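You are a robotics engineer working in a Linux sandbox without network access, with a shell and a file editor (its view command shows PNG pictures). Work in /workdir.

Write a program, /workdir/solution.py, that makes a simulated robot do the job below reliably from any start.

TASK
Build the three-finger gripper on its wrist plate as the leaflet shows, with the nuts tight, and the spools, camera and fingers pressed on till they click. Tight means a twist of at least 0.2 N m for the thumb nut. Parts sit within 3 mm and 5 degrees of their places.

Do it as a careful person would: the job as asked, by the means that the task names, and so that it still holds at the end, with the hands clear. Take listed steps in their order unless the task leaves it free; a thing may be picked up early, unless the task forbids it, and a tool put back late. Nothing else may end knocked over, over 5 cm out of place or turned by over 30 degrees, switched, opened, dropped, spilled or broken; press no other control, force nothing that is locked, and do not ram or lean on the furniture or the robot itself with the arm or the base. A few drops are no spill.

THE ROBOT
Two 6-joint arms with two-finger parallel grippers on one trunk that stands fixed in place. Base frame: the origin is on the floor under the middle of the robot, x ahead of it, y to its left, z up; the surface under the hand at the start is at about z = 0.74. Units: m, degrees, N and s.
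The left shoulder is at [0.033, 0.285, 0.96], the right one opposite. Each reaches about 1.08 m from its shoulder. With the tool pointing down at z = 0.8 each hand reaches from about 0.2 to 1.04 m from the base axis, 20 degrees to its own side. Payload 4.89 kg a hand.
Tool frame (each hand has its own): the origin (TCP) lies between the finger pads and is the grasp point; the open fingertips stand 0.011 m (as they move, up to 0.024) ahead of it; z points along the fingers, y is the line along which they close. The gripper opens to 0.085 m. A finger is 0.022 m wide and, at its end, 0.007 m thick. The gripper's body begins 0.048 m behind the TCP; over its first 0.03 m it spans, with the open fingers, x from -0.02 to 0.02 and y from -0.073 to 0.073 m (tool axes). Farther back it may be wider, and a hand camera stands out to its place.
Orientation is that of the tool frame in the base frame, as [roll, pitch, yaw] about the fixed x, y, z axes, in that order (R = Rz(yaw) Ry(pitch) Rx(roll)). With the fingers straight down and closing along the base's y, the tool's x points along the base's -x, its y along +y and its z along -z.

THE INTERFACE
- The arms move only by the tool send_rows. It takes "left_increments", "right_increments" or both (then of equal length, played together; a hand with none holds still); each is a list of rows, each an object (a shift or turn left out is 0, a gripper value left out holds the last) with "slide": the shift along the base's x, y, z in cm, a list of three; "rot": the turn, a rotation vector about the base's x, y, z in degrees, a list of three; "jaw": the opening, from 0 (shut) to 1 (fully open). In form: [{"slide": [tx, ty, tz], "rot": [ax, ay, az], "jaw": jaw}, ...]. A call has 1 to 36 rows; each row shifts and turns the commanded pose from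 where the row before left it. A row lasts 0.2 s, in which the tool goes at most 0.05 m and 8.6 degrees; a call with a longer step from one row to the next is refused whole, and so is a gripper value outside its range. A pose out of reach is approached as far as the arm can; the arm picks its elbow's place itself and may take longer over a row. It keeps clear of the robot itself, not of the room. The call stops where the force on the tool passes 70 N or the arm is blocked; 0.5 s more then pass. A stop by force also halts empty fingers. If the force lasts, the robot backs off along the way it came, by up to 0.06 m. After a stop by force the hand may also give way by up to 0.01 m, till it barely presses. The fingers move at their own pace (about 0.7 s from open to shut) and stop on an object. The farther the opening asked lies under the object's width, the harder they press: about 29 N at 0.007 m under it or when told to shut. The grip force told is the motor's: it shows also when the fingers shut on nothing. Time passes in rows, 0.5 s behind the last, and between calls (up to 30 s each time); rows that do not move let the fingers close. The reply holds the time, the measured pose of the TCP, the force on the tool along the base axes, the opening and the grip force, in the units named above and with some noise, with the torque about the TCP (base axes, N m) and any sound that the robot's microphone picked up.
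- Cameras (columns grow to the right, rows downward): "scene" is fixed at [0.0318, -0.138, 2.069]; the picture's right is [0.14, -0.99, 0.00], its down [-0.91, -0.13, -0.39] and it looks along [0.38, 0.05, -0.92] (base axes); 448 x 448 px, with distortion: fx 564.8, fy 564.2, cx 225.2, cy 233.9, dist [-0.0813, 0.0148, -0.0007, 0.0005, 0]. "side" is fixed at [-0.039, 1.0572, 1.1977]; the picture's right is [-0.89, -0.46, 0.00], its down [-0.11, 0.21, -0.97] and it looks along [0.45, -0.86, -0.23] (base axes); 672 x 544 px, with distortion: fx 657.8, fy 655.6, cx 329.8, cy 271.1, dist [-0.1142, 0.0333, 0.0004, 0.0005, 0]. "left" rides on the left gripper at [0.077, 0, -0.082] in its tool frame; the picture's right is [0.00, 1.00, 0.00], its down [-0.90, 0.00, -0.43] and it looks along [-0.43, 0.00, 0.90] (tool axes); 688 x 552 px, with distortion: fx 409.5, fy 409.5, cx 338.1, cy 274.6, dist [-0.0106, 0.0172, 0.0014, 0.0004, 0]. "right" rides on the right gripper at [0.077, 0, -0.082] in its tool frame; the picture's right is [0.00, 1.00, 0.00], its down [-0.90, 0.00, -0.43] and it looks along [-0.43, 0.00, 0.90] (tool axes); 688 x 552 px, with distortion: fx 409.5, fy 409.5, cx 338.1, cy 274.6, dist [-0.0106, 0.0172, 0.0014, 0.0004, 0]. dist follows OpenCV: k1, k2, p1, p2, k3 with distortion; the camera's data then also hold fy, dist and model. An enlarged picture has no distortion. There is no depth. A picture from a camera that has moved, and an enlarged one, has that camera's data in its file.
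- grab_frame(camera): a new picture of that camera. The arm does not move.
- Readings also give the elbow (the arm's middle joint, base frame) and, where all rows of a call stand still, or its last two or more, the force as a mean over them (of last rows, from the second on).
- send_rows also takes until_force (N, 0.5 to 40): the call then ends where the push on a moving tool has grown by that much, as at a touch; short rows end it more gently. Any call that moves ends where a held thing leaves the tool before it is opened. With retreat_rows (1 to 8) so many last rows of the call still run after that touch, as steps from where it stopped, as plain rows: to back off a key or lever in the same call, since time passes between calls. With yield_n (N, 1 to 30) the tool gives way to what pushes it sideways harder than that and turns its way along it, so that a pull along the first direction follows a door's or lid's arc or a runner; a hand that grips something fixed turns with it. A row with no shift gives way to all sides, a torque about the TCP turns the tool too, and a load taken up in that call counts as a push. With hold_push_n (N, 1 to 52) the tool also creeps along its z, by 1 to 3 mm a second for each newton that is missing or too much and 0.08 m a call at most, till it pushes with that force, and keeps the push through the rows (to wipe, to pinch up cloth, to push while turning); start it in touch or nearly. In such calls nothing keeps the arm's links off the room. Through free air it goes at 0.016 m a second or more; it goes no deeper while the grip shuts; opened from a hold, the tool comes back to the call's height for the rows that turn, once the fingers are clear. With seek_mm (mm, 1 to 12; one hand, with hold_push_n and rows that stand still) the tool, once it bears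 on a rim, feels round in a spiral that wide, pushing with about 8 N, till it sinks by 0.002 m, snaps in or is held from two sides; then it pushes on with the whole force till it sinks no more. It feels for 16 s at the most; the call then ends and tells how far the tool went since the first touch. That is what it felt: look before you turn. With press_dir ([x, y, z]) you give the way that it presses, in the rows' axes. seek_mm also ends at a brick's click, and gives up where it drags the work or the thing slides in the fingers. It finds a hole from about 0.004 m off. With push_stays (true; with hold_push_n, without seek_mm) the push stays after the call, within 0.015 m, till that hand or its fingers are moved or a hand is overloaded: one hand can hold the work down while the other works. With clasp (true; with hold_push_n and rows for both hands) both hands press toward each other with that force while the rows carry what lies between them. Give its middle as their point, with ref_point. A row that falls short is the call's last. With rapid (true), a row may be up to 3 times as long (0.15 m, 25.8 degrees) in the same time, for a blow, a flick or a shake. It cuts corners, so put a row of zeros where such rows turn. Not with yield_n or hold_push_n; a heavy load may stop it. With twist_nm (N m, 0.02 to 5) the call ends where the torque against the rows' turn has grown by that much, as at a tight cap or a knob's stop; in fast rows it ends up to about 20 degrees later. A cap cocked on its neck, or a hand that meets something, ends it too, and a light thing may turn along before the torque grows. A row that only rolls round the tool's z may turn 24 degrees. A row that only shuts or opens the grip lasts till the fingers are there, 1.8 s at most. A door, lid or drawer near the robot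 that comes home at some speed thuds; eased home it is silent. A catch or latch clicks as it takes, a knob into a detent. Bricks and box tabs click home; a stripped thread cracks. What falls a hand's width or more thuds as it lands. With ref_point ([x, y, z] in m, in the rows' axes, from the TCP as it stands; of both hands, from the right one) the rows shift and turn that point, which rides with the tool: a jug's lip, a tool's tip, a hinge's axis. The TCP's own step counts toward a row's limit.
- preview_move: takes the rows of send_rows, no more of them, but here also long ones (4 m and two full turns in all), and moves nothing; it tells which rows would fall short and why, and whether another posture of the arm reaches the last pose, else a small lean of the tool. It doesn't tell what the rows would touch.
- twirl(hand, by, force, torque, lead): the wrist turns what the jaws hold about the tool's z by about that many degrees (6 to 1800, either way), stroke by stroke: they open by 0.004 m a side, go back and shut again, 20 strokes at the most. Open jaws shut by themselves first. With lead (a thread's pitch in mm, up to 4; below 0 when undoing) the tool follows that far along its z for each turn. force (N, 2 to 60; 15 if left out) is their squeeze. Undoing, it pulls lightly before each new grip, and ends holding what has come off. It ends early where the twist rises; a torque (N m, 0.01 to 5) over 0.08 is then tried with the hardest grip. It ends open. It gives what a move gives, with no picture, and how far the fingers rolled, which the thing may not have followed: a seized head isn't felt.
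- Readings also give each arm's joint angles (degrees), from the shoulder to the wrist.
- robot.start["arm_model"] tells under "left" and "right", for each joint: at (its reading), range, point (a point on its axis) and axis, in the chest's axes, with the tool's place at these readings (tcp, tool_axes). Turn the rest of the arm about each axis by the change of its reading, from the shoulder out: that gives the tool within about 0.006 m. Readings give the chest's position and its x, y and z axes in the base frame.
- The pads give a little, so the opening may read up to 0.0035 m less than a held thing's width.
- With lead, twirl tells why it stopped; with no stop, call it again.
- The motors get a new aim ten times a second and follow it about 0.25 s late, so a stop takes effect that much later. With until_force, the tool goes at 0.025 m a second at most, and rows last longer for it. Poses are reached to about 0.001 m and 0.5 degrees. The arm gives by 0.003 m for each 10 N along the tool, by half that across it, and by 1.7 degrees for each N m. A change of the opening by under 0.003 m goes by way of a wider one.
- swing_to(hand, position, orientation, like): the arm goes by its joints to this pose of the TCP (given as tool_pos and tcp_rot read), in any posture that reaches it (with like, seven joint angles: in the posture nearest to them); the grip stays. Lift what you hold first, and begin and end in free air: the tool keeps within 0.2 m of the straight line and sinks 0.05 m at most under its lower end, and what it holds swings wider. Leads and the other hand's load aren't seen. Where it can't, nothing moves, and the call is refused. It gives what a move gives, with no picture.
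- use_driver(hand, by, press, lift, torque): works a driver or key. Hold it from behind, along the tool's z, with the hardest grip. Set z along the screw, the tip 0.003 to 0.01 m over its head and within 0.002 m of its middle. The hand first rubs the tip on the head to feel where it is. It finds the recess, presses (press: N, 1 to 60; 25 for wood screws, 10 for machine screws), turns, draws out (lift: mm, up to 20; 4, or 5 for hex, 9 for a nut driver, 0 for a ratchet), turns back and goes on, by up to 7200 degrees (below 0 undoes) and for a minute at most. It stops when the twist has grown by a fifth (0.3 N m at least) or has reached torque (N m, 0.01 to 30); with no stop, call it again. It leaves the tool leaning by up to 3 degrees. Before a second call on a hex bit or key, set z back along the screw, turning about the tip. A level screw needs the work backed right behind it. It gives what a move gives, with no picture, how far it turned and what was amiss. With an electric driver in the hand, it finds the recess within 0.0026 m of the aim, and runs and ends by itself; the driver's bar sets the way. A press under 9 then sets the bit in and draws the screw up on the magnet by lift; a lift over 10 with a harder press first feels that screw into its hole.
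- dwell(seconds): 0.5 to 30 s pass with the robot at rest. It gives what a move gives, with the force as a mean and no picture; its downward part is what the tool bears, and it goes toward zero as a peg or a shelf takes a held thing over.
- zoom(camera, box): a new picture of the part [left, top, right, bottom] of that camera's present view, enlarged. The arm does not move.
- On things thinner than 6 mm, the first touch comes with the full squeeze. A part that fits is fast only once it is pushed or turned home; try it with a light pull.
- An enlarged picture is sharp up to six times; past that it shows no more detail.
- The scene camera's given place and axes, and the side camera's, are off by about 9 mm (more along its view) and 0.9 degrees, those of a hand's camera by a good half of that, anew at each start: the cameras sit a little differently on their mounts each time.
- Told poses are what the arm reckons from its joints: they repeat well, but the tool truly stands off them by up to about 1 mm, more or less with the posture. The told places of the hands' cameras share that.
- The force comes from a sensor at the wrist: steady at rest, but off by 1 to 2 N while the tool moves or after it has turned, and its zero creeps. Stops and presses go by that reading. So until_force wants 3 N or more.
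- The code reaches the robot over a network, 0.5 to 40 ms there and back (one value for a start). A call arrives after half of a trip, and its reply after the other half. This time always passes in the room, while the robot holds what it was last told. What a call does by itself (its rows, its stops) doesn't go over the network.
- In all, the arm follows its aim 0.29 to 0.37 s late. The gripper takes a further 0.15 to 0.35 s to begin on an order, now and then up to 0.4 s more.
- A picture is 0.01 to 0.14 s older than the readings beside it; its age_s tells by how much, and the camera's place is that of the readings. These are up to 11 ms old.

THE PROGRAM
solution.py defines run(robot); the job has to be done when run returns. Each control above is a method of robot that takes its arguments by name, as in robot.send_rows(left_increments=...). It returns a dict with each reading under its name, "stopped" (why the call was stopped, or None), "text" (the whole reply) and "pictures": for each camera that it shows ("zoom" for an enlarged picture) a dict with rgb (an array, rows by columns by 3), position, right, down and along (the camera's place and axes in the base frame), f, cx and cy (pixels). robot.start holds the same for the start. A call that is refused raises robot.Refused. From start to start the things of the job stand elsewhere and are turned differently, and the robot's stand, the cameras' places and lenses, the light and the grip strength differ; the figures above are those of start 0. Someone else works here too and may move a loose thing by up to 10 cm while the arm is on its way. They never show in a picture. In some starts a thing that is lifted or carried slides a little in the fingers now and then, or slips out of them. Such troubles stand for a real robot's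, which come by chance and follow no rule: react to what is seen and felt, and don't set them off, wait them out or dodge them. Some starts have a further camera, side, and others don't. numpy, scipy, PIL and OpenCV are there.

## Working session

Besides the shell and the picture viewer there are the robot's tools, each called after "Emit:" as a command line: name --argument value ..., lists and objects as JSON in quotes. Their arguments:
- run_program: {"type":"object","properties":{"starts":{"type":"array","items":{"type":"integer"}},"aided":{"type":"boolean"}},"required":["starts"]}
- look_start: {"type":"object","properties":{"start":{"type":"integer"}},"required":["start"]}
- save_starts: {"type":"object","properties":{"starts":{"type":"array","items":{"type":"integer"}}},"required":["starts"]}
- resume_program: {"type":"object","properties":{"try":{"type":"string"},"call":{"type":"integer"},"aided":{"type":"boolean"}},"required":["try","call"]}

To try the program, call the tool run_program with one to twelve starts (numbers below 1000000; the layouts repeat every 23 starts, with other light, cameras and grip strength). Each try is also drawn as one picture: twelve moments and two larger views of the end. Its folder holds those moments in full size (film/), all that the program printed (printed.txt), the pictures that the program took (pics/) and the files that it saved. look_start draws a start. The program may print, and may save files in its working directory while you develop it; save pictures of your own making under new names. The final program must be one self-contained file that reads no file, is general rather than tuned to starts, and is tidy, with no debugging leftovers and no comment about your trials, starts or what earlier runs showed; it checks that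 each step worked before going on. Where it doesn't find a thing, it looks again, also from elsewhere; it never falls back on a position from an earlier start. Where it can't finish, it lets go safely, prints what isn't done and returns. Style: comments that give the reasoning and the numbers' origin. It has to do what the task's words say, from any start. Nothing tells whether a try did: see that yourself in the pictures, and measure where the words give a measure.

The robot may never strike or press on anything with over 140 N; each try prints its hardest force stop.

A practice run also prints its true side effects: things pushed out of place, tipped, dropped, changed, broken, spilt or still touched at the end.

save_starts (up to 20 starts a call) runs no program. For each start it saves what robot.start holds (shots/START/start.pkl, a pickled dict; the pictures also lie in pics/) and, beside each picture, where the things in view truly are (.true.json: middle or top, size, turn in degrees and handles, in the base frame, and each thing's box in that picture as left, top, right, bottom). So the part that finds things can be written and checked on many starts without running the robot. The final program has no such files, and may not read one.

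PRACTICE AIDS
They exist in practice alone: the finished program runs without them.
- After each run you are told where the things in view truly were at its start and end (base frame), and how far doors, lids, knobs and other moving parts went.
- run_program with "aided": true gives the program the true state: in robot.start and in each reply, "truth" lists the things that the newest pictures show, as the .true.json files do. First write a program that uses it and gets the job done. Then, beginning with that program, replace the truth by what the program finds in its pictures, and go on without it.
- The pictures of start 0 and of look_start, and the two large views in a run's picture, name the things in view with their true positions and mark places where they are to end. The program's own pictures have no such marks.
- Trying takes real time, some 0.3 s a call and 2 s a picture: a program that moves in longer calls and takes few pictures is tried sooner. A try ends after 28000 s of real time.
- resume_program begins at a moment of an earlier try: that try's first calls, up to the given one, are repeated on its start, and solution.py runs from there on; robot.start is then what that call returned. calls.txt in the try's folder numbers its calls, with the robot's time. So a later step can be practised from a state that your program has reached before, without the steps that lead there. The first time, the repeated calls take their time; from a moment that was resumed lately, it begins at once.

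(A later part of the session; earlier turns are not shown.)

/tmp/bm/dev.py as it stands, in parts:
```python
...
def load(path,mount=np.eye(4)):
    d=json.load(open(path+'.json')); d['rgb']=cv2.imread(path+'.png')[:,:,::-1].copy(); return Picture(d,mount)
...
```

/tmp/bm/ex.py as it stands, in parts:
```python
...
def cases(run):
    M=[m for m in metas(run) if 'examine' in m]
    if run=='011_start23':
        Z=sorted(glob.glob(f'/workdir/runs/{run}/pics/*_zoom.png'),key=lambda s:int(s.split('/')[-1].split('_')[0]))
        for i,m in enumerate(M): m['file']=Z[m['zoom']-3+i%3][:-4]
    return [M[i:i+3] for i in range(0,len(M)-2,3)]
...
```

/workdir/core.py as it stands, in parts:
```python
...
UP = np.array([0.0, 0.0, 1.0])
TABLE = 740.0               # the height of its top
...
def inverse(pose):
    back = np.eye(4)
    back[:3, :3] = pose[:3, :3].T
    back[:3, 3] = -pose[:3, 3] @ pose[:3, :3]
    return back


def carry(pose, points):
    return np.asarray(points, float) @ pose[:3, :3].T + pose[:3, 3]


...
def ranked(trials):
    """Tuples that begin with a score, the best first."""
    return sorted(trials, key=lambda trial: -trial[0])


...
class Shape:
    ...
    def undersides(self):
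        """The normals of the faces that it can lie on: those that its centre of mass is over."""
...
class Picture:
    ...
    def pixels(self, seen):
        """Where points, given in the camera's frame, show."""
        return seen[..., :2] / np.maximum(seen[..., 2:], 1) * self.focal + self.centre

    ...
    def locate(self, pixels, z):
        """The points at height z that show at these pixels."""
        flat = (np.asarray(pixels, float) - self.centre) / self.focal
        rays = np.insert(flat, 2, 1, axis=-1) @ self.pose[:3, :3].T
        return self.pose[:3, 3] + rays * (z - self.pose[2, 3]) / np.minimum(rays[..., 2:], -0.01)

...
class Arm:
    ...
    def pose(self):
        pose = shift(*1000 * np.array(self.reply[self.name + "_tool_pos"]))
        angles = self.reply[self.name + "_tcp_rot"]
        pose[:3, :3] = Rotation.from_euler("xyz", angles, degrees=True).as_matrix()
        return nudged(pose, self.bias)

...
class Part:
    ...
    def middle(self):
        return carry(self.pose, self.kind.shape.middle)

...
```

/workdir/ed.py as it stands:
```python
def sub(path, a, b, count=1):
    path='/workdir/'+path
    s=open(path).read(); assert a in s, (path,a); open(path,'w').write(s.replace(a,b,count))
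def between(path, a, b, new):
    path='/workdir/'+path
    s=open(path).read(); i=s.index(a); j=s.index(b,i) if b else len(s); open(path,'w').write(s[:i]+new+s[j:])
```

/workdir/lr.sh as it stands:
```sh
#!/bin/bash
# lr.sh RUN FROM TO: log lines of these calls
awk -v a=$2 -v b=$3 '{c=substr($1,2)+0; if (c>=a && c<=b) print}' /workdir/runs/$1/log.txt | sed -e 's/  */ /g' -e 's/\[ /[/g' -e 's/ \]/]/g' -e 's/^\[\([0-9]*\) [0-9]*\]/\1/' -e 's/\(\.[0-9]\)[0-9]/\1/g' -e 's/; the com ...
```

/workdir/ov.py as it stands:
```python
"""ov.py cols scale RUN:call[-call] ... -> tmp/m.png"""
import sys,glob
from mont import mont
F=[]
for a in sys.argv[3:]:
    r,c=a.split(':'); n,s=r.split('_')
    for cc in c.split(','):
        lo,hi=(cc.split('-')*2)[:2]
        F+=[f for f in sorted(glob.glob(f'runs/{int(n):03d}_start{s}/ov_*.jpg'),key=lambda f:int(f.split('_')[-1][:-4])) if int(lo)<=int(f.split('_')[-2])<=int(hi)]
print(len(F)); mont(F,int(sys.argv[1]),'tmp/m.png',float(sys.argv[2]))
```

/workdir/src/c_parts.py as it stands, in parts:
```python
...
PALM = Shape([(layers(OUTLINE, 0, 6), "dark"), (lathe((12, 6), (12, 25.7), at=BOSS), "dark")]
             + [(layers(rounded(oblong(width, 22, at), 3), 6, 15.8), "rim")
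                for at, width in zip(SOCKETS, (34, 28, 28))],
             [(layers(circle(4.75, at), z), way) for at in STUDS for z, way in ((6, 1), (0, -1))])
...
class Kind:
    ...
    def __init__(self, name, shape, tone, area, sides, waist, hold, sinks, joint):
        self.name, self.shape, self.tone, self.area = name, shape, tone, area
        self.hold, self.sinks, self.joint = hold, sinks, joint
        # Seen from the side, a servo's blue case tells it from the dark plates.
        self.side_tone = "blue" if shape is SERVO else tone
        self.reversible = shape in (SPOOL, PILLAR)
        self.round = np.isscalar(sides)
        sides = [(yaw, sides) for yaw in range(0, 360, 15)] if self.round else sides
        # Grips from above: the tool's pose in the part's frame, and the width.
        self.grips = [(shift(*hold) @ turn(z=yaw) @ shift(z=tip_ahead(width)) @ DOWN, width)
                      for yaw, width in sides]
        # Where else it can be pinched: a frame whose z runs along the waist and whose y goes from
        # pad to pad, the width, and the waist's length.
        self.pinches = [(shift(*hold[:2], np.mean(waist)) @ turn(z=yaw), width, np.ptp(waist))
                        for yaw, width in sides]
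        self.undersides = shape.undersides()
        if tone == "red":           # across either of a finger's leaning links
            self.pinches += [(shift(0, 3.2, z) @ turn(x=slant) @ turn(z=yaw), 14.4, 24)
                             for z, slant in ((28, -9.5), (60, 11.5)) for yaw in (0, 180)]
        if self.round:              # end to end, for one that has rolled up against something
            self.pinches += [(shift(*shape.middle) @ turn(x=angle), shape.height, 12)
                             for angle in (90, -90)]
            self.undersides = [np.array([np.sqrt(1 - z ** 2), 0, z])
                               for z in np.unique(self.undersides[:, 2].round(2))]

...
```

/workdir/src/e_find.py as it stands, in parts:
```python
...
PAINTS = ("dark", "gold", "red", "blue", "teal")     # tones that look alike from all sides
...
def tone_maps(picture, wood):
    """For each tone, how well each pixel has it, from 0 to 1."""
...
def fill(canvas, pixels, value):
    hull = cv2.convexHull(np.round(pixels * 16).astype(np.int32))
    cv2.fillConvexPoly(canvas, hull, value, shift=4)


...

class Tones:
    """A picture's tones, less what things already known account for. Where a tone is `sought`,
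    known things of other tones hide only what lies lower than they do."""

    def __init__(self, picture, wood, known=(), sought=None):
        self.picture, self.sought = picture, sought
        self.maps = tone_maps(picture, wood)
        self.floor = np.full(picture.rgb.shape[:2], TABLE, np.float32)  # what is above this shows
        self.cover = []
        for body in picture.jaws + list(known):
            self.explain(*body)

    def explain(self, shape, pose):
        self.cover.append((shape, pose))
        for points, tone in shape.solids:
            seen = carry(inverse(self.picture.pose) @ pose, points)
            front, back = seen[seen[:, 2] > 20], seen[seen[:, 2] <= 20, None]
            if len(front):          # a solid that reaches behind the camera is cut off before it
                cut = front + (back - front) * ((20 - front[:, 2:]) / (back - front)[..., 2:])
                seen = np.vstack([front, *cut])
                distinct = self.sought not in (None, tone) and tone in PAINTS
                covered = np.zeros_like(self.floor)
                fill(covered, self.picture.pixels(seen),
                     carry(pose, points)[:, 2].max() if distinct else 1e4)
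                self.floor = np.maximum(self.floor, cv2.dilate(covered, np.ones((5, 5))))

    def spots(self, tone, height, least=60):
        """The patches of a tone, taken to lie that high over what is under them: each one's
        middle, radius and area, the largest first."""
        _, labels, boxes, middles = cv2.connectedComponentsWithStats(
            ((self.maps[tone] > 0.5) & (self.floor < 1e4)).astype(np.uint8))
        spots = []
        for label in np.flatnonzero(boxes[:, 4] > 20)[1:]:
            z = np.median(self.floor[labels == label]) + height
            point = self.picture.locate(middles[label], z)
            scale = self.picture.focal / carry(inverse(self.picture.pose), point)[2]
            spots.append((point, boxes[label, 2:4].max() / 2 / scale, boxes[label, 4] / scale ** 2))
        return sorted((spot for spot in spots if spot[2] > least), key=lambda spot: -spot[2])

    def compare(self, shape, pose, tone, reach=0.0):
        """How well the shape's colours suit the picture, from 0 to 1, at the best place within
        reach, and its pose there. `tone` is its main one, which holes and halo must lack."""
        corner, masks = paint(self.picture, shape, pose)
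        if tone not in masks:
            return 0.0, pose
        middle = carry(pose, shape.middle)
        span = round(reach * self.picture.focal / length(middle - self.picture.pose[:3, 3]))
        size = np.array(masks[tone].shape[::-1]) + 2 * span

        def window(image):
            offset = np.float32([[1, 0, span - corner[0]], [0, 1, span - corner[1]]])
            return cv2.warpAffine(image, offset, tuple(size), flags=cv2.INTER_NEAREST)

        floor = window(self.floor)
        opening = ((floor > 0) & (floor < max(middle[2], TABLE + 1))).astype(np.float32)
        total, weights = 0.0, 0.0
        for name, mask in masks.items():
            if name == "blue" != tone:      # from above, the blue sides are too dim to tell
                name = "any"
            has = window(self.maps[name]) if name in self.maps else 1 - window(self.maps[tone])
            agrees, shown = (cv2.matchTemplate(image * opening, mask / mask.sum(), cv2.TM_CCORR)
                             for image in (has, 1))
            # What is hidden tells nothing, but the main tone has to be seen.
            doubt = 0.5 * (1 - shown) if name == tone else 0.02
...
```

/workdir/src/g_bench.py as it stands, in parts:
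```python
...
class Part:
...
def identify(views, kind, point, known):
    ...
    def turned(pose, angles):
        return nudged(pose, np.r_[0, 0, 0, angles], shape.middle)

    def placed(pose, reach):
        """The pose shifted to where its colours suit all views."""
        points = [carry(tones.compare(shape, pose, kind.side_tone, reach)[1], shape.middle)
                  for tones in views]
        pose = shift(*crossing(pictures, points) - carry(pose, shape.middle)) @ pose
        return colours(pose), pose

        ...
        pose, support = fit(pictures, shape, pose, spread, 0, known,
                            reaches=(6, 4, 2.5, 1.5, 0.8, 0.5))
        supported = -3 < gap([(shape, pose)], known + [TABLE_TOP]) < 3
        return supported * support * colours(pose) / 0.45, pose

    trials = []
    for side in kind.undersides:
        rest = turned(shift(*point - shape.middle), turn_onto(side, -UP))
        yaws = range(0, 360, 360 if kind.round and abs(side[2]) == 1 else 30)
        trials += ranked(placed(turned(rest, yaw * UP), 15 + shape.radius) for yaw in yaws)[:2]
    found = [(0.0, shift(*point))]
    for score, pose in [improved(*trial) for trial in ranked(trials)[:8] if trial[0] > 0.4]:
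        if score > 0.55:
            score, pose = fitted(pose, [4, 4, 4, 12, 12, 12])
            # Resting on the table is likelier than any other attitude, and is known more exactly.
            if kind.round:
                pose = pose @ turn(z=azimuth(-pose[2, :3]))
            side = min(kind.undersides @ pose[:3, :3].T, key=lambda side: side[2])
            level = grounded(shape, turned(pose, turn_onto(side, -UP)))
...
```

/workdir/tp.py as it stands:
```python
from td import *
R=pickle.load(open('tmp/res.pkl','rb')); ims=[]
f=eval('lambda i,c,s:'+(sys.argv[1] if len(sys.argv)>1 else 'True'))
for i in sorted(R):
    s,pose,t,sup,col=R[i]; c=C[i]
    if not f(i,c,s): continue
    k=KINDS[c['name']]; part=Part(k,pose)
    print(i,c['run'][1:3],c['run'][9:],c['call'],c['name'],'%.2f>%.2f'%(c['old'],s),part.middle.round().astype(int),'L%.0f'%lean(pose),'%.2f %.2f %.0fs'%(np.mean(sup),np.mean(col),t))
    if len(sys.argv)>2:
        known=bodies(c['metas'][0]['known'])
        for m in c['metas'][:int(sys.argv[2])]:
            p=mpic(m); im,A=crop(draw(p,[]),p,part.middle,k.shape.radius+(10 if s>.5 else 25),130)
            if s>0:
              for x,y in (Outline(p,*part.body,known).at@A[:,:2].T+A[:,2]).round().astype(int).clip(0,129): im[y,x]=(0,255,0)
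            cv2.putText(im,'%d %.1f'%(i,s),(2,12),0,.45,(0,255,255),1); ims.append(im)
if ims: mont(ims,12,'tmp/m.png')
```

View /workdir/tmp/m.png

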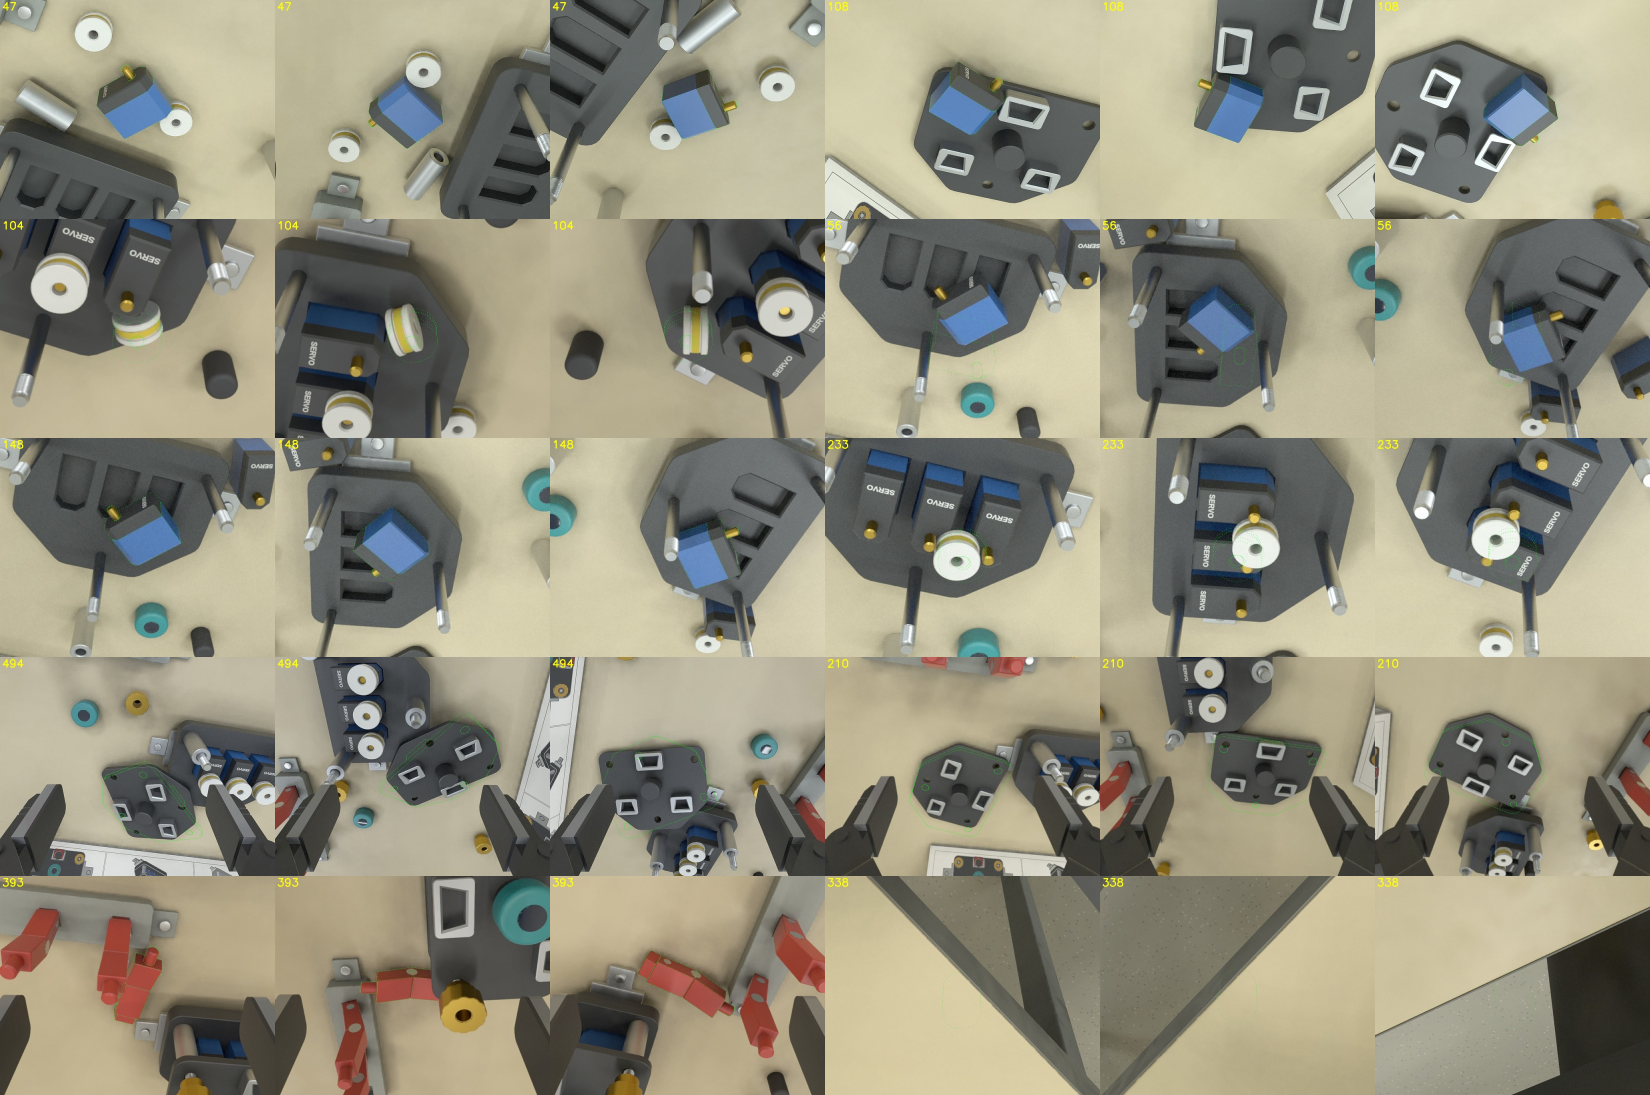

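```bash
cd /workdir && export W=120; echo ==2; ./lr.sh 016_start2 189 650 | grep -v "in hand\|host\|at hover" | head -50; echo ==9; ./lr.sh 016_start9 340 450 | grep -v "in hand\|host\|at hover" | head -30; echo ==4; ./lr.sh 016_start4 105 160 | grep -v "in hand\|host" | head -24
```

```text
==2
214 examined spool [249.4 -472.9 752.] 0.3 [249.5 -466.7 752.] 90.0
240 spool right [494.6 -36.6 740.] merit width 24 yaw 23.6 tilt 0.0 
249 touch [-0.3 -0.3 -0.5] [0.0 0.1 -0.2]
250 push [0.1 -0.1 -0.6] [0.0 0.1 -0.2]
251 pull 0.5
251 SETBACK it does not catch this way up [517.1 -199.7 821.9]
251 put down at [367.8 -164.2 752.] lean 180.0 tilt 0.2
255 down [0.4 0.3 0.3] [-0.1 0.4 0.1]
267 examined spool [246.8 -442.0 752.] 0.2 [236.0 -446.1 752.] 90.0
279 examined spool [249.2 -473.7 752.] 0.2 [245.4 -463.4 746.] 0.0
317 spool right [367.8 -164.2 752.] merit width 24 yaw -30.0 tilt 40.0 SHIFT
319 stray support 0.9
323 put down at [615.8 -29.4 752.] lean 90.0 tilt 50.0
327 down [0.9 0.1 -1.3] [0.1 -0.0 -0.0]
377 spool right [615.8 -29.4 752.] merit width 24 yaw 119.7 tilt 50.0 SHIFT
379 stray support 0.8
383 put down at [542.8 10.7 740.] lean 0.0 tilt 40.3
387 down [0.0 -0.0 -0.1] [0.1 -0.1 -0.1]
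406 examined spool [576.8 216.8 752.] 0.5 [601.1 222.4 749.7] 43.2
437 examined spool [249.5 -472.5 752.] 0.3 [249.2 -455.3 752.] 90.0
451 spool right [543.8 12.8 740.] merit width 24 yaw 30.0 tilt 0.0 
460  ['heard: snap']
460 touch [0.0 0.0 0.2] [-0.0 0.0 -0.0]
463 seen [-0.0 -0.2 0.4] [-0.0 -0.0 -0.] 0.9
511 spool right [597.4 -165.2 740.] merit width 24 yaw 30.0 tilt 0.0 
517 DROP spool [516.3 -167.7 841.9] 6 9
517 SETBACK dropped on purpose [516.3 -167.7 841.9]
519 seen [0.0 -0.0 -2.2] [0.0 -0.1 0.] 0.3
525 seen [-1.5 0.3 -1.7] [2.9 4.1 -0.] 0.3
533 examined spool [398.0 -171.8 752.] 1.2 [402.0 -173.7 752.] 90.0
579 spool right [407.6 -176.0 752.] merit width 24 yaw -22.1 tilt 30.0 SHIFT
581 stray support 0.8
585 put down at [507.8 -24.2 740.] lean 0.0 tilt 60.0
589 down [-0.1 0.1 0.2] [-0.0 -0.1 0.2]
620 examined spool [576.6 217.0 752.] 0.3 [594.1 233.9 752.] 90.0
633 examined spool [249.5 -472.8 752.] 0.2 [247.1 -462.0 746.] 0.0
646 TIME LIMIT
==9
342 SETBACK it is nowhere to be seen [470.9 -497.1 998.5]
377 examined spool [815.6 275.4 752.] 1.1 [816.1 271.2 752.] 90.0
377 spool left [815.6 265.2 752.] merit width 24 yaw -94.8 tilt 30.0 SHIFT
379 stray support 0.9
383 put down at [661.7 215.2 740.] lean 0.0 tilt 59.8
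387 down [-0.2 -0.1 -0.0] [-0.0 0.1 0.4]
389 spool left [661.7 215.2 740.] merit width 24 yaw -0.0 tilt 0.0 
398 touch [0.1 0.1 -0.2] [0.1 -0.0 -0.3]
399 push [0.2 -0.0 -0.2] [0.1 -0.0 -0.3]
400 pull -0.1
400 SETBACK it does not catch this way up [565.3 -131.3 822.1]
400 put down at [451.7 75.2 752.] lean 180.0 tilt 0.0
404 down [0.4 0.4 0.1] [-0.0 -0.0 0.3]
406 spool left [451.7 75.2 752.] merit width 24 yaw 30.0 tilt 60.0 SHIFT
408 stray support 0.6
412 put down at [445.7 75.2 751.9] lean 90.0 tilt 29.6
416 down [0.0 -0.0 0.3] [-0.0 -0.0 -0.0]
418 spool left [445.7 75.2 751.9] merit width 24 yaw -0.0 tilt 50.0 SHIFT
420 stray support 0.7
424 put down at [451.7 75.2 740.] lean 0.0 tilt 39.9
428 down [0.2 0.2 0.2] [-0.1 -0.0 0.0]
430 spool left [451.7 75.2 740.] merit width 24 yaw -0.0 tilt 0.0 
439  ['heard: snap']
439 touch [0.7 -0.0 0.4] [0.3 0.0 0.2]
442 seen [0.0 0.1 0.6] [0.0 -0.0 0.] 0.9
442 pillar left [389.5 -107.4 740.] merit width 18 yaw -45.0 tilt 0.0 
==4
105 examined spool [516.5 -11.0 752.] 1.5 [517.4 -12.0 746.] 0.0
105 spool right [517.4 -12.0 740.] merit width 24 yaw 33.1 tilt 0.0 
107 at hover: off [0.3 0.7 0.] open 11 
114  ['heard: snap']
114 touch [0.2 -0.3 -0.0] [-0.0 0.2 -0.0]
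117 seen [-0.0 -0.1 0.9] [-0.0 -0.0 -0.] 0.9
117 spool left [287.2 191.2 740.] merit width 24 yaw -15.0 tilt 0.0 
120 SETBACK it is not where it was seen [287.4 190.5 818.2]
120 spool left [281.0 163.6 740.] merit width 24 yaw -30.0 tilt 0.0 
122 SETBACK it is not where it was seen [281.4 163.7 818.4]
122 spool left [267.1 109.4 740.] merit width 24 yaw -30.0 tilt 0.0 
124 at hover: off [-0.7 0.8 0.] open 11 
131  ['heard: snap']
131 touch [-0.2 0.2 0.1] [0.0 0.0 0.1]
134 seen [-0.2 -0.0 0.8] [0.0 0.0 -0.] 0.9
134 spool left [270.3 247.9 740.] merit width 24 yaw -15.0 tilt 10.0 SHIFT
136 at hover: off [0.2 -0.1 0.] open 11 
139 put down at [352.2 75.2 740.] lean 0.0 tilt 10.0
143 down [0.7 0.4 -3.5] [0.2 -0.2 0.0]
145 spool left [352.2 75.2 740.] merit width 24 yaw -15.0 tilt 0.0 
147 at hover: off [-0.5 1.8 0.] open 11 
154  ['heard: snap']
154 touch [0.1 -0.0 0.1] [-0.0 -0.0 0.0]
157 seen [-0.3 0.0 0.3] [0.0 0.1 0.] 0.9
```

```bash
cd /workdir && for f in runs/0*/log.txt; do grep -B6 "SETBACK it slipped" $f | grep "merit\|SETBACK it slipped\|left the tool" | sed -e 's/  */ /g' -e 's/merit.*//' -e 's/SETBACK it slipped out of the fingers//' -e "s/> send_rows//" -e 's/\.[0-9]*//g' -e 's/^\[[0-9 ]*\]//' | cut -c1-150 | paste - - - | sed "s|^|$(dirname $f | cut -c6-) |"; done | cut -c1-260; cat meta.py td.py mk.py tb.py st.py
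```

```text
011_start23   ['stopped in row 11 (right hand): the held thing left the tool; the commanded pose is now the measured one']	 	
013_start1  thumb nut right [ 604 -523 740 ] 	  ['stopped in row 12 (right hand): the held thing left the tool; the commanded pose is now the measured one']	  [ 544 -237 885 ]
013_start4  servo right [ 265 -223 740 ] 	  ['stopped in row 7 (right hand): the held thing left the tool; the commanded pose is now the measured one']	  [ 322 -182 875]
013_start7  pillar right [633 186 740 ] 	  ['stopped in row 14 (right hand): the held thing left the tool; the commanded pose is now the measured one']	  [597 -42 877]
013_start7  thumb nut right [ 434 -408 740 ] 	  ['stopped in row 7 (right hand): the held thing left the tool; the commanded pose is now the measured one']	  [ 465 -381 879]
015_start0  thumb nut right [ 466 -435 740 ] 	  ['stopped in row 11 (right hand): the held thing left the tool; the commanded pose is now the measured one']	  [ 585 -302 829]
015_start11  palm plate right [ 531 -466 740 ] 	  ['stopped in row 7 (right hand): the held thing left the tool; the commanded pose is now the measured one']	  [ 530 -461 855]
015_start11  palm plate right [ 529 -476 740 ] 	  ['stopped in row 10 (right hand): the held thing left the tool; the commanded pose is now the measured one']	  [ 529 -332 835]
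015_start4  spool right [447 258 740 ] 	  ['stopped in row 8 (right hand): the held thing left the tool; the commanded pose is now the measured one']	  [449 257 826]
015_start4  thumb nut right [ 511 -424 748] 	  ['stopped in row 8 (right hand): the held thing left the tool; the commanded pose is now the measured one']	  [ 525 -443 828]
015_start4  thumb nut right [ 527 -379 740 ] 	  ['stopped in row 17 (right hand): the held thing left the tool; the commanded pose is now the measured one']	  [ 518 -130 872]
015_start4  thumb nut right [ 315 -146 740 ] 	  ['stopped in row 10 (right hand): the held thing left the tool; the commanded pose is now the measured one']	  [429 -43 876]
016_start4  palm plate left [ 535 -270 740 ] 	  ['stopped in row 13 (left hand): the held thing left the tool; the commanded pose is now the measured one']	  [ 500 -190 883]
from dev import *
import glob
def metas(run):
    f=open(f'/workdir/runs/{run}/meta.pkl','rb'); M=[]; Z=sorted(glob.glob(f'/workdir/runs/{run}/pics/*_zoom.png'),key=lambda s:int(s.split('/')[-1].split('_')[0]))
    while True:
        try: m=pickle.load(f)
        except EOFError: break
        m['file']=Z[m['zoom']-1][:-4]; M.append(m)
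    return M
def mpic(m):
    p=load(m['file']); p.pose=m['pose']; p.jaws=[(JAW,j) for j in m['jaws']]; return p
from ex import *
C=pickle.load(open('tmp/cases.pkl','rb'))
def views(c):
    k=KINDS[c['name']]; known=bodies(c['metas'][0]['known']); return [Tones(mpic(m),c['wood'],known,k.side_tone) for m in c['metas']],k,known
if __name__=='__main__':
  for run,call in [(2,101),(2,2234),(4,48),(4,1521),(8,50),(10,167),(11,1293)]:
    c=[c for c in C if c['run']=='015_start%d'%run and c['call']==call][0]; V,k,known=views(c); t=time.time()
    s,p=identify(V,k,c['pt'],known); print(run,call,k.name,c['pt'].round(),'%.2f'%s,p.middle.round(1),lean(p.pose).round(),np.array([Outline(v.picture,*p.body,known).support() for v in V]),np.array([v.compare(*p.body,k.side_tone)[0] for v in V]),'%.0fs'%(time.time()-t))
    pts=[min(v.spots(k.side_tone,12,30),key=lambda s:length(s[0]-c['pt']))[0] for v in V]; x=crossing([v.picture for v in V],pts)
    print('    crossing',x.round(1),[ (length(v.picture.project(x)-v.picture.project(q))*length(x-v.picture.pose[:3,3])/v.picture.focal).round(1) for v,q in zip(V,pts)])
"""Collects the distinct examine cases of all runs into tmp/cases.pkl."""
from ex import *
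import re
out=[]
for run in ['011_start23','013_start1','013_start3','013_start7']+['015_start%d'%i for i in (0,2,4,5,8,10,11,12)]:
    L={int(l.split()[0][1:]):l for l in open(f'runs/{run}/log.txt') if 'examined' in l}; seen=[]
    for c in cases(run):
        n,pt,w=c[0]['examine']; s=float(re.search(r'examined .*?\] (\S+)',L[c[0]['call']])[1])
        if sum(n==n2 and length((pt-p2)[:2])<18 and (s>1)==(s2>1) for n2,p2,s2 in seen)>=1: continue
        seen.append((n,pt,s)); out.append(dict(run=run,call=c[0]['call'],name=n,pt=pt,wood=w,old=s,metas=c))
pickle.dump(out,open('tmp/cases.pkl','wb'))
import collections; print(len(out),collections.Counter((c['name'],c['old']>1) for c in out))
"""tb.py: runs identify on recorded cases, in two processes."""
from td import *
from multiprocessing import Pool
cv2.setNumThreads(1)
def one(i):
    c=C[i]; V,k,known=views(c); t=time.time(); s,p=identify(V,k,c['pt'],known)
    return i,s,p.pose,time.time()-t,[Outline(v.picture,*p.body,known).support() for v in V],[v.compare(*p.body,k.side_tone)[0] for v in V]
if __name__=='__main__':
    sel=eval(sys.argv[1]); R=pickle.load(open('tmp/res.pkl','rb')) if len(sys.argv)>2 else {}
    with Pool(2) as P:
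        for r in P.imap_unordered(one,sel): R[r[0]]=r[1:]; pickle.dump(R,open('tmp/res.pkl','wb'))
"""Loads a saved job state offline."""
from dev import *
import core, pickle
class U(pickle.Unpickler):
    def persistent_load(s,p): return getattr(core,p[1]) if p[0]=='g' else core.KINDS[p[1]] if p[0]=='k' else None
def state(path): return U(open('/workdir/runs/'+path,'rb')).load()
```

```bash
cd /workdir && cat ex.py dev.py | head -60; W=130 ./lr.sh 016_start1 292 340; python3 ov.py 3 0.8 16_1:299-307
```

```text
from meta import *
import sys,time
def bodies(L): return [(getattr(core,n),p) for n,p in L]
def cases(run):
    M=[m for m in metas(run) if 'examine' in m]
    if run=='011_start23':
        Z=sorted(glob.glob(f'/workdir/runs/{run}/pics/*_zoom.png'),key=lambda s:int(s.split('/')[-1].split('_')[0]))
        for i,m in enumerate(M): m['file']=Z[m['zoom']-3+i%3][:-4]
    return [M[i:i+3] for i in range(0,len(M)-2,3)]
def crop(im,p,pt,r,size=170):
    c=p.project(pt); h=r*p.focal/length(pt-p.pose[:3,3])
    A=np.float32([[size/2/h,0,size/2-c[0]*size/2/h],[0,size/2/h,size/2-c[1]*size/2/h]]); return cv2.warpAffine(im,A,(size,size),flags=cv2.INTER_AREA),A
if __name__=='__main__':
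    ims=[]
    for c in cases(sys.argv[1]):
        for m in c:
            p=mpic(m); n,pt,w=m['examine']; ims.append(crop(draw(p,[]),p,pt,KINDS[n].shape.radius+14,130)[0])
    mont(ims,9,'tmp/m.jpg')
import json,cv2,numpy as np
import core
from core import *
from mont import mont
np.set_printoptions(precision=2,suppress=True,linewidth=170)
def load(path,mount=np.eye(4)):
    d=json.load(open(path+'.json')); d['rgb']=cv2.imread(path+'.png')[:,:,::-1].copy(); return Picture(d,mount)
def draw(p,items,k=1,crop=False,gamma=0.7):
    im=cv2.resize((255*(p.rgb/255)**gamma).astype(np.uint8)[:,:,::-1],None,fx=k,fy=k,interpolation=cv2.INTER_CUBIC); pts=[]
    for it in items:
        o=Outline(p,*it); pts.append(o.at)
        for u in (o.at+.5)*k-.5:
            x,y=int(round(u[0])),int(round(u[1])); im[y,x]=(0,255,0)
    if crop:
        a=np.vstack(pts)*k; lo=np.maximum(a.min(0)-25,0).astype(int); hi=(a.max(0)+25).astype(int); im=im[lo[1]:hi[1],lo[0]:hi[0]]
    return im
def desc(T): return '%s h%.2f l%.2f'%(T[:3,3],heading(T),lean(T))
import pickle
def startpic(i,c):
    d=dict(pickle.load(open(f'/workdir/shots/{i}/start.pkl','rb'))['pictures'][c])
    K=np.array([[d['f'],0,d['cx']-.5],[0,d['fy'],d['cy']-.5],[0,0,1]]); K2=K.copy(); K2[1,1]=d['f']
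    d['rgb']=cv2.undistort(np.array(d['rgb'],np.uint8),K,np.array(d['dist'],float),None,K2); return Picture(d,np.eye(4))
292 seen [0.2 0. 0.3] [-0. -0.3 0.1] 0.9
292 finger tip right [488.8 -46.4 740.] merit width 19 yaw 45.0 tilt 0.0 
294 at hover: off [-0.2 0.0 0.] open 11 
298 DROP finger tip [475.0 -198.9 948.0] 9 12
298 SETBACK dropped on purpose [475.0 -198.9 948.0]
300 seen [-0.1 -0.1 4.1] [0.0 0.2 0.] 0.3
306 seen [0.2 -0.6 4.6] [2.3 0.2 -0.] 0.4
338 examined finger tip [246.3 12.9 752.] 0.0 [246.3 12.9 764.1] 0.0
2
```

View /workdir/tmp/m.png

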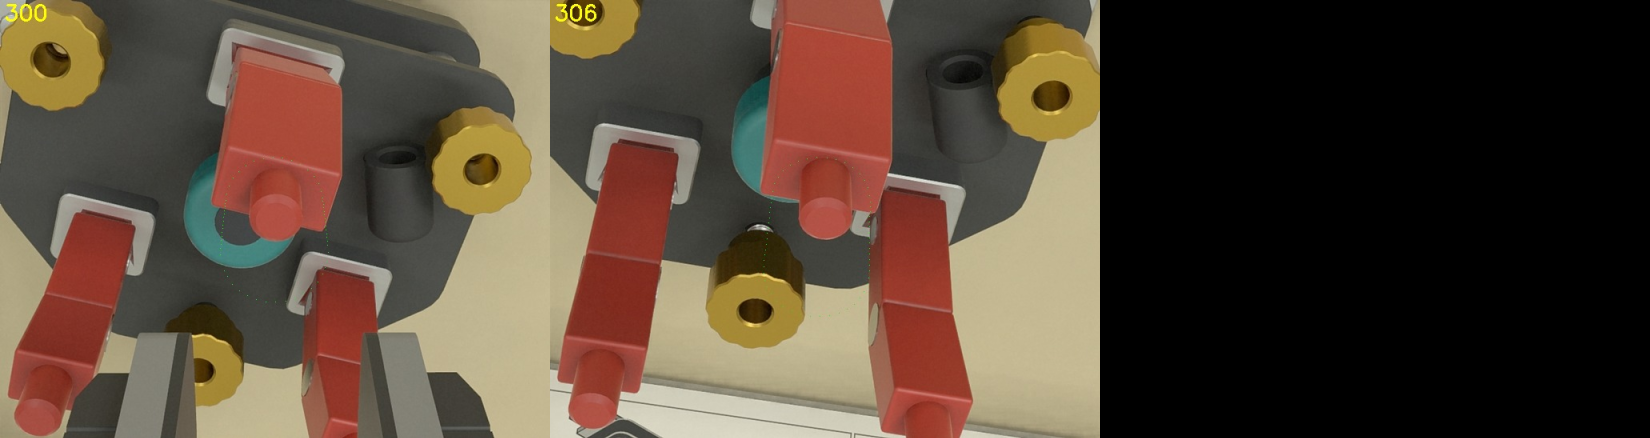

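```bash
cd /workdir && export OMP_NUM_THREADS=1 && cp -r src tmp/src_v3 && python3 - <<'EOF'
from ed import *
between('src/e_find.py','class Tones:','    def spots(','''class Tones:
    """A picture's tones, less what things already known account for. Where a tone is `sought`,
    known things of other tones hide only what lies behind them."""

    def __init__(self, picture, wood, known=(), sought=None):
        self.picture, self.sought = picture, sought
        self.maps = tone_maps(picture, wood)
        # For each pixel: how high the nearest known surface is, and whether it accounts for the tone.
        self.floor = np.full(picture.rgb.shape[:2], TABLE - 1, np.float32)
        self.spent = np.zeros(self.floor.shape, bool)
        self.cover = []
        for body in picture.jaws + list(known):
            self.explain(*body)

    def explain(self, shape, pose):
        self.cover.append((shape, pose))
        picture, eye = self.picture, self.picture.pose[:3, 3]
        for (points, tone), planes in zip(shape.solids, shape.planes):
            seen = carry(inverse(picture.pose) @ pose, points)
            front, back = seen[seen[:, 2] > 20], seen[seen[:, 2] <= 20, None]
            if not len(front):
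                continue
            # A solid that reaches behind the camera is cut off before it.
            cut = front + (back - front) * ((20 - front[:, 2:]) / (back - front)[..., 2:])
            covered = np.zeros(self.floor.shape, np.uint8)
            fill(covered, picture.pixels(np.vstack([front, *cut])), 1)
            where = cv2.dilate(covered, np.ones((5, 5))).nonzero()
            if self.sought:
                rays = (picture.locate(np.c_[where[::-1]], eye[2] - 1) - eye) @ pose[:3, :3]
                away = planes @ inverse(pose) @ picture.pose[:, 3]
                depths = away[away > 0] / np.maximum(-rays @ planes[away > 0, :3].T, 1e-6)
                z = np.maximum(eye[2] - depths.max(1, initial=0), carry(pose, points)[:, 2].min())
                nearer = z > self.floor[where]
                where = where[0][nearer], where[1][nearer]
                self.floor[where] = z[nearer]
            self.spent[where] = self.sought in (None, tone) or tone not in PAINTS

''')
sub('src/e_find.py','((self.maps[tone] > 0.5) & (self.floor < 1e4))','((self.maps[tone] > 0.5) & ~self.spent)')
sub('src/e_find.py','''        floor = window(self.floor)
        opening = ((floor > 0) & (floor < max(middle[2], TABLE + 1))).astype(np.float32)
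''','''        opening = window((~self.spent & (self.floor < max(middle[2], TABLE))).astype(np.float32))
''')
sub('mk.py',"for i in (0,2,4,5,8,10,11,12)]:","for i in (0,2,4,5,8,10,11,12)]+['016_start%d'%i for i in (1,2,3,4,6,7,9,13)]:")
EOF
./build.sh dbg.py x_stress.py; python3 mk.py; python3 - <<'EOF'
import pickle
C=pickle.load(open('/workdir/tmp/cases.pkl','rb'))
for i,c in enumerate(C):
    if c['name']=='palm plate' or (c['run'][:3]=='016' and c['pt'][2]>765): print(i,c['run'][1:3],c['run'][9:],c['call'],c['name'][:5],c['pt'].round().astype(int),c['old'],end=' | ')
EOF
```

```text
477 Counter({('palm plate', False): 87, ('spool', False): 81, ('pillar', False): 74, ('finger', False): 63, ('thumb nut', False): 30, ('thumb', False): 24, ('spool', True): 17, ('thumb nut', True): 16, ('finger', True): 13, ('servo', False): 12, ('servo', True): 12, ('thumb', True): 12, ('pillar', True): 11, ('palm plate', True): 9, ('finger tip', False): 8, ('camera', True): 6, ('finger tip', True): 2})
16 15 0 308 palm  [ 653 -266  752] 1.76 | 78 15 2 4658 palm  [ 536 -364  752] 1.7 | 79 15 2 4684 palm  [ 579 -133  752] 0.0 | 80 15 2 4690 palm  [ 593 -237  752] 0.0 | 81 15 2 4698 palm  [ 512 -302  752] 0.0 | 82 15 2 4704 palm  [ 455 -186  752] 0.0 | 83 15 2 4710 palm  [ 543 -289  752] 0.0 | 84 15 2 4716 palm  [ 458 -283  752] 0.0 | 85 15 2 4724 palm  [ 521 -103  752] 0.0 | 86 15 2 4730 palm  [ 715 -274  752] 0.0 | 87 15 2 4736 palm  [ 738 -251  752] 0.0 | 88 15 2 4744 palm  [ 459 -249  752] 0.0 | 89 15 2 4756 palm  [ 567 -173  752] 0.0 | 90 15 2 4762 palm  [ 471 -117  752] 0.0 | 91 15 2 4770 palm  [ 437 -210  752] 0.0 | 92 15 2 4776 palm  [ 433 -243  752] 0.0 | 93 15 2 4784 palm  [837 -52 752] 0.0 | 94 15 2 4790 palm  [ 568 -234  752] 0.0 | 95 15 2 4796 palm  [ 847 -296  752] 0.0 | 96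 15 2 4802 palm  [ 762 -155  752] 0.0 | 97 15 2 4810 palm  [ 245 -277  752] 0.0 | 98 15 2 4816 palm  [ 630 -139  752] 0.0 | 99 15 2 4822 palm  [228 -90 752] 0.0 | 100 15 2 4830 palm  [ 575 -278  752] 0.0 | 101 15 2 4836 palm  [ 606 -191  752] 0.0 | 102 15 2 4844 palm  [ 553 -108  752] 0.0 | 103 15 2 4858 palm  [224  36 752] 0.0 | 104 15 2 4870 palm  [ 610 -727  752] 0.0 | 105 15 2 4876 palm  [ 463 -568  768] 0.0 | 106 15 2 4884 palm  [ 696 -427  752] 0.0 | 107 15 2 4890 palm  [ 494 -739  752] 0.0 | 108 15 2 4896 palm  [ 592 -751  752] 0.0 | 109 15 2 4904 palm  [ 557 -258  752] 0.0 | 110 15 2 4912 palm  [ 469 -740  752] 0.0 | 111 15 2 4920 palm  [ 442 -748  752] 0.0 | 112 15 2 5118 palm  [441 380 752] 0.0 | 113 15 2 5163 palm  [ 798 -435  752] 0.0 | 120 15 4 1379 palm  [ 521 -275  752] 1.59 | 185 15 5 1034 palm  [ 562 -457  752] 1.6 | 205 15 8 1193 palm  [ 599 -256  752] 1.8 | 239 15 10 2258 palm  [ 694 -469  752] 1.74 | 337 15 11 3369 palm  [ 517 -466  752] 1.68 | 338 15 11 3384 palm  [ 520 -448  752] 1.72 | 339 15 11 3448 palm  [525 -81 752] 0.0 | 340 15 11 3454 palm  [ 544 -183  752] 0.0 | 341 15 11 3460 palm  [311  -8 768] 0.0 | 342 15 11 3466 palm  [436 -65 752] 0.0 | 343 15 11 3474 palm  [ 466 -251  752] 0.0 | 344 15 11 3480 palm  [ 407 -135  752] 0.0 | 345 15 11 3486 palm  [ 495 -237  752] 0.0 | 346 15 11 3492 palm  [ 410 -234  752] 0.0 | 347 15 11 3500 palm  [480 -57 752] 0.0 | 348 15 11 3506 palm  [ 698 -150  752] 0.0 | 349 15 11 3512 palm  [ 556 -159  774] 0.0 | 350 15 11 3522 palm  [ 527 -220  752] 0.0 | 351 15 11 3532 palm  [ 518 -118  752] 0.0 | 352 15 11 3540 palm  [ 391 -167  752] 0.0 | 353 15 11 3546 palm  [ 528 -142  752] 0.0 | 354 15 11 3556 palm  [575 -84 752] 0.0 | 355 15 11 3564 palm  [ 559 -139  752] 0.0 | 356 15 11 3570 palm  [ 441 -248  752] 0.0 |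 357 15 11 3578 palm  [504 -66 752] 0.0 | 358 15 11 3592 palm  [742  32 752] 0.0 | 359 15 11 3608 palm  [ 551 -682  752] 0.0 | 360 15 11 3616 palm  [ 444 -687  752] 0.0 | 361 15 11 3624 palm  [ 503 -212  752] 0.0 | 362 15 11 3632 palm  [ 264 -716  752] 0.0 | 363 15 11 3642 palm  [ 407 -694  752] 0.0 | 364 15 11 3753 palm  [ 496 -107  752] 0.0 | 365 15 11 3783 palm  [ 409 -186  752] 0.0 | 366 15 11 4189 palm  [ 195 -244  752] 0.0 | 377 15 12 417 palm  [ 786 -193  752] 1.6 | 404 16 4 210 palm  [ 486 -237  752] 0.34 | 405 16 4 218 palm  [ 519 -218  752] 0.3 | 406 16 4 226 palm  [ 525 -247  752] 0.32 | 407 16 4 232 palm  [ 550 -268  752] 0.32 | 408 16 4 242 palm  [ 508 -185  752] 0.38 | 409 16 4 254 palm  [508 -48 752] 0.14 | 410 16 4 262 palm  [ 528 -113  752] 0.3 | 411 16 4 270 palm  [ 194 -126  752] 0.17 | 412 16 4 276 palm  [408 -71 752] 0.0 | 413 16 4 286 palm  [ 473 -192  752] 0.37 | 414 16 4 298 palm  [ 524 -278  752] 0.3 | 415 16 4 310 palm  [ 457 -261  752] 0.3 | 416 16 4 325 palm  [383 191 768] 0.0 | 417 16 4 344 palm  [ 530 -201  752] 0.37 | 418 16 6 104 spool [640 -55 780] 0.0 | 419 16 6 122 spool [600 -64 806] 0.0 | 420 16 6 128 spool [600 -93 806] 0.0 | 429 16 7 56 servo [ 638 -128  780] 0.0 | 430 16 7 64 servo [731 -95 768] 0.0 | 431 16 7 148 servo [ 637 -126  780] 1.11 | 432 16 7 233 spool [ 608 -134  806] 0.0 | 433 16 7 247 spool [ 632 -148  780] 0.0 | 439 16 7 297 spool [ 631 -120  780] 0.0 | 444 16 7 450 spool [ 599 -114  806] 0.0 | 452 16 9 142 spool [550 -63 806] 0.0 | 453 16 9 148 spool [550 -93 806] 0.0 | 460 16 9 494 palm  [ 604 -205  752] 0.33 | 461 16 9 500 palm  [ 525 -276  768] 0.0 | 462 16 9 508 palm  [ 654 -159  752] 0.34 | 463 16 9 514 palm  [608 -48 752] 0.4 | 464 16 9 522 palm  [ 649 -186  752] 0.32 | 465 16 9 528 palm  [ 659 -217  752] 0.0 |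 466 16 9 534 palm  [ 597 -175  752] 0.32 | 467 16 9 558 palm  [ 626 -148  752] 0.0 | 468 16 9 568 palm  [ 612 -229  752] 0.34 | 469 16 9 593 palm  [269 202 752] 0.17 | 
```

```bash
cd /workdir && export OMP_NUM_THREADS=1 && timeout 570 python3 tb.py "[418,429,432,433,404,460,79,339,419,444]" && python3 tp.py True 3
```

```text
79 15 2 4684 palm plate 0.00>0.00 [ 579 -122  765] L0 0.10 0.18 91s
339 15 11 3448 palm plate 0.00>0.00 [525 -69 765] L0 0.11 0.18 95s
404 16 4 210 palm plate 0.34>0.34 [ 517 -244  753] L180 0.21 0.72 61s
418 16 6 104 spool 0.00>1.33 [636 -56 780] L90 0.85 0.78 5s
419 16 6 122 spool 0.00>0.00 [600 -64 812] L0 0.23 0.23 1s
429 16 7 56 servo 0.00>1.59 [ 620 -130  779] L90 0.83 0.96 45s
432 16 7 233 spool 0.00>1.38 [ 618 -135  800] L179 0.84 0.83 6s
433 16 7 247 spool 0.00>0.00 [ 632 -148  786] L0 0.13 0.31 1s
444 16 7 450 spool 0.00>1.45 [ 618 -134  801] L180 0.88 0.83 7s
460 16 9 494 palm plate 0.33>0.33 [ 645 -186  754] L160 0.20 0.75 63s
```

View /workdir/tmp/m.png

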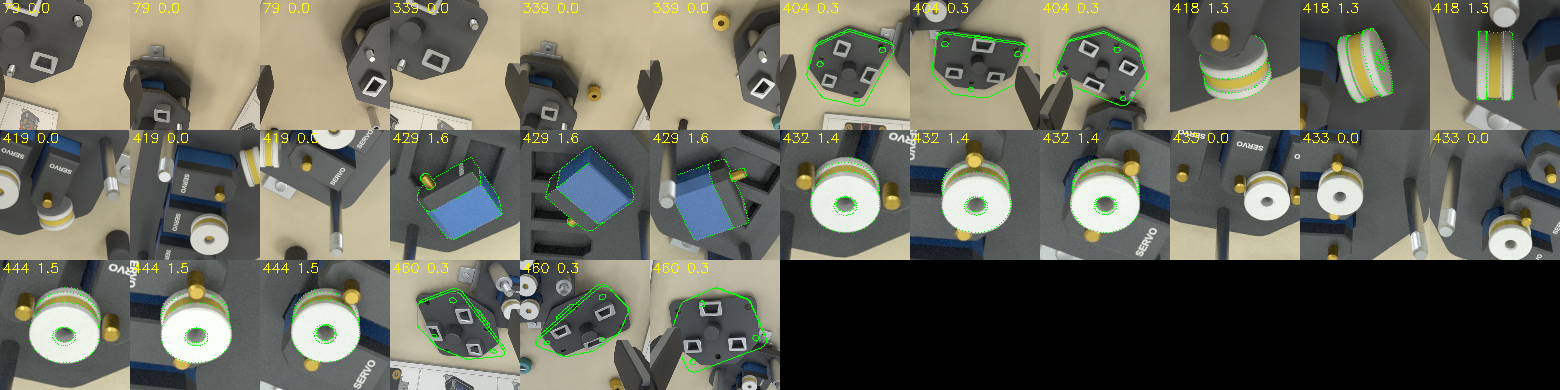

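```bash
cd /workdir && export OMP_NUM_THREADS=1 && python3 - <<'EOF'
from ed import *
sub('src/c_parts.py','''        self.undersides = shape.undersides()
''','''        # The palm plate is too broad to turn over in a short fall.
        self.undersides = [-UP] if shape is PALM else shape.undersides()
''')
sub('src/g_bench.py','''        yaws = range(0, 360, 360 if kind.round and abs(side[2]) == 1 else 30)
        trials += ranked(placed(turned(rest, yaw * UP), 15 + shape.radius) for yaw in yaws)[:2]
''','''        step = 360 if kind.round and abs(side[2]) == 1 else 15 if shape is PALM else 30
        trials += ranked(placed(turned(rest, yaw * UP), 15 + shape.radius)
                         for yaw in range(0, 360, step))[:max(2, 6 // len(kind.undersides))]
''')
EOF
./build.sh dbg.py x_stress.py; timeout 570 python3 tb.py "[404,405,408,413,460,462,464,466,16,120]" && python3 tp.py True 3
```

```text
16 15 0 308 palm plate 1.76>1.79 [ 663 -270  753] L0 0.82 0.97 28s
120 15 4 1379 palm plate 1.59>1.59 [ 528 -279  753] L0 0.74 0.97 27s
404 16 4 210 palm plate 0.34>1.46 [ 519 -245  756] L3 0.76 0.97 24s
405 16 4 218 palm plate 0.30>1.49 [ 519 -245  755] L3 0.77 0.97 25s
408 16 4 242 palm plate 0.38>1.43 [ 519 -245  755] L3 0.74 0.96 28s
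413 16 4 286 palm plate 0.37>1.40 [ 519 -245  756] L3 0.73 0.95 27s
460 16 9 494 palm plate 0.33>1.39 [ 643 -180  769] L16 0.79 0.88 24s
462 16 9 508 palm plate 0.34>1.33 [ 643 -181  770] L16 0.76 0.87 25s
464 16 9 522 palm plate 0.32>1.37 [ 643 -180  769] L16 0.78 0.88 25s
466 16 9 534 palm plate 0.32>1.39 [ 643 -181  770] L16 0.80 0.87 25s
```

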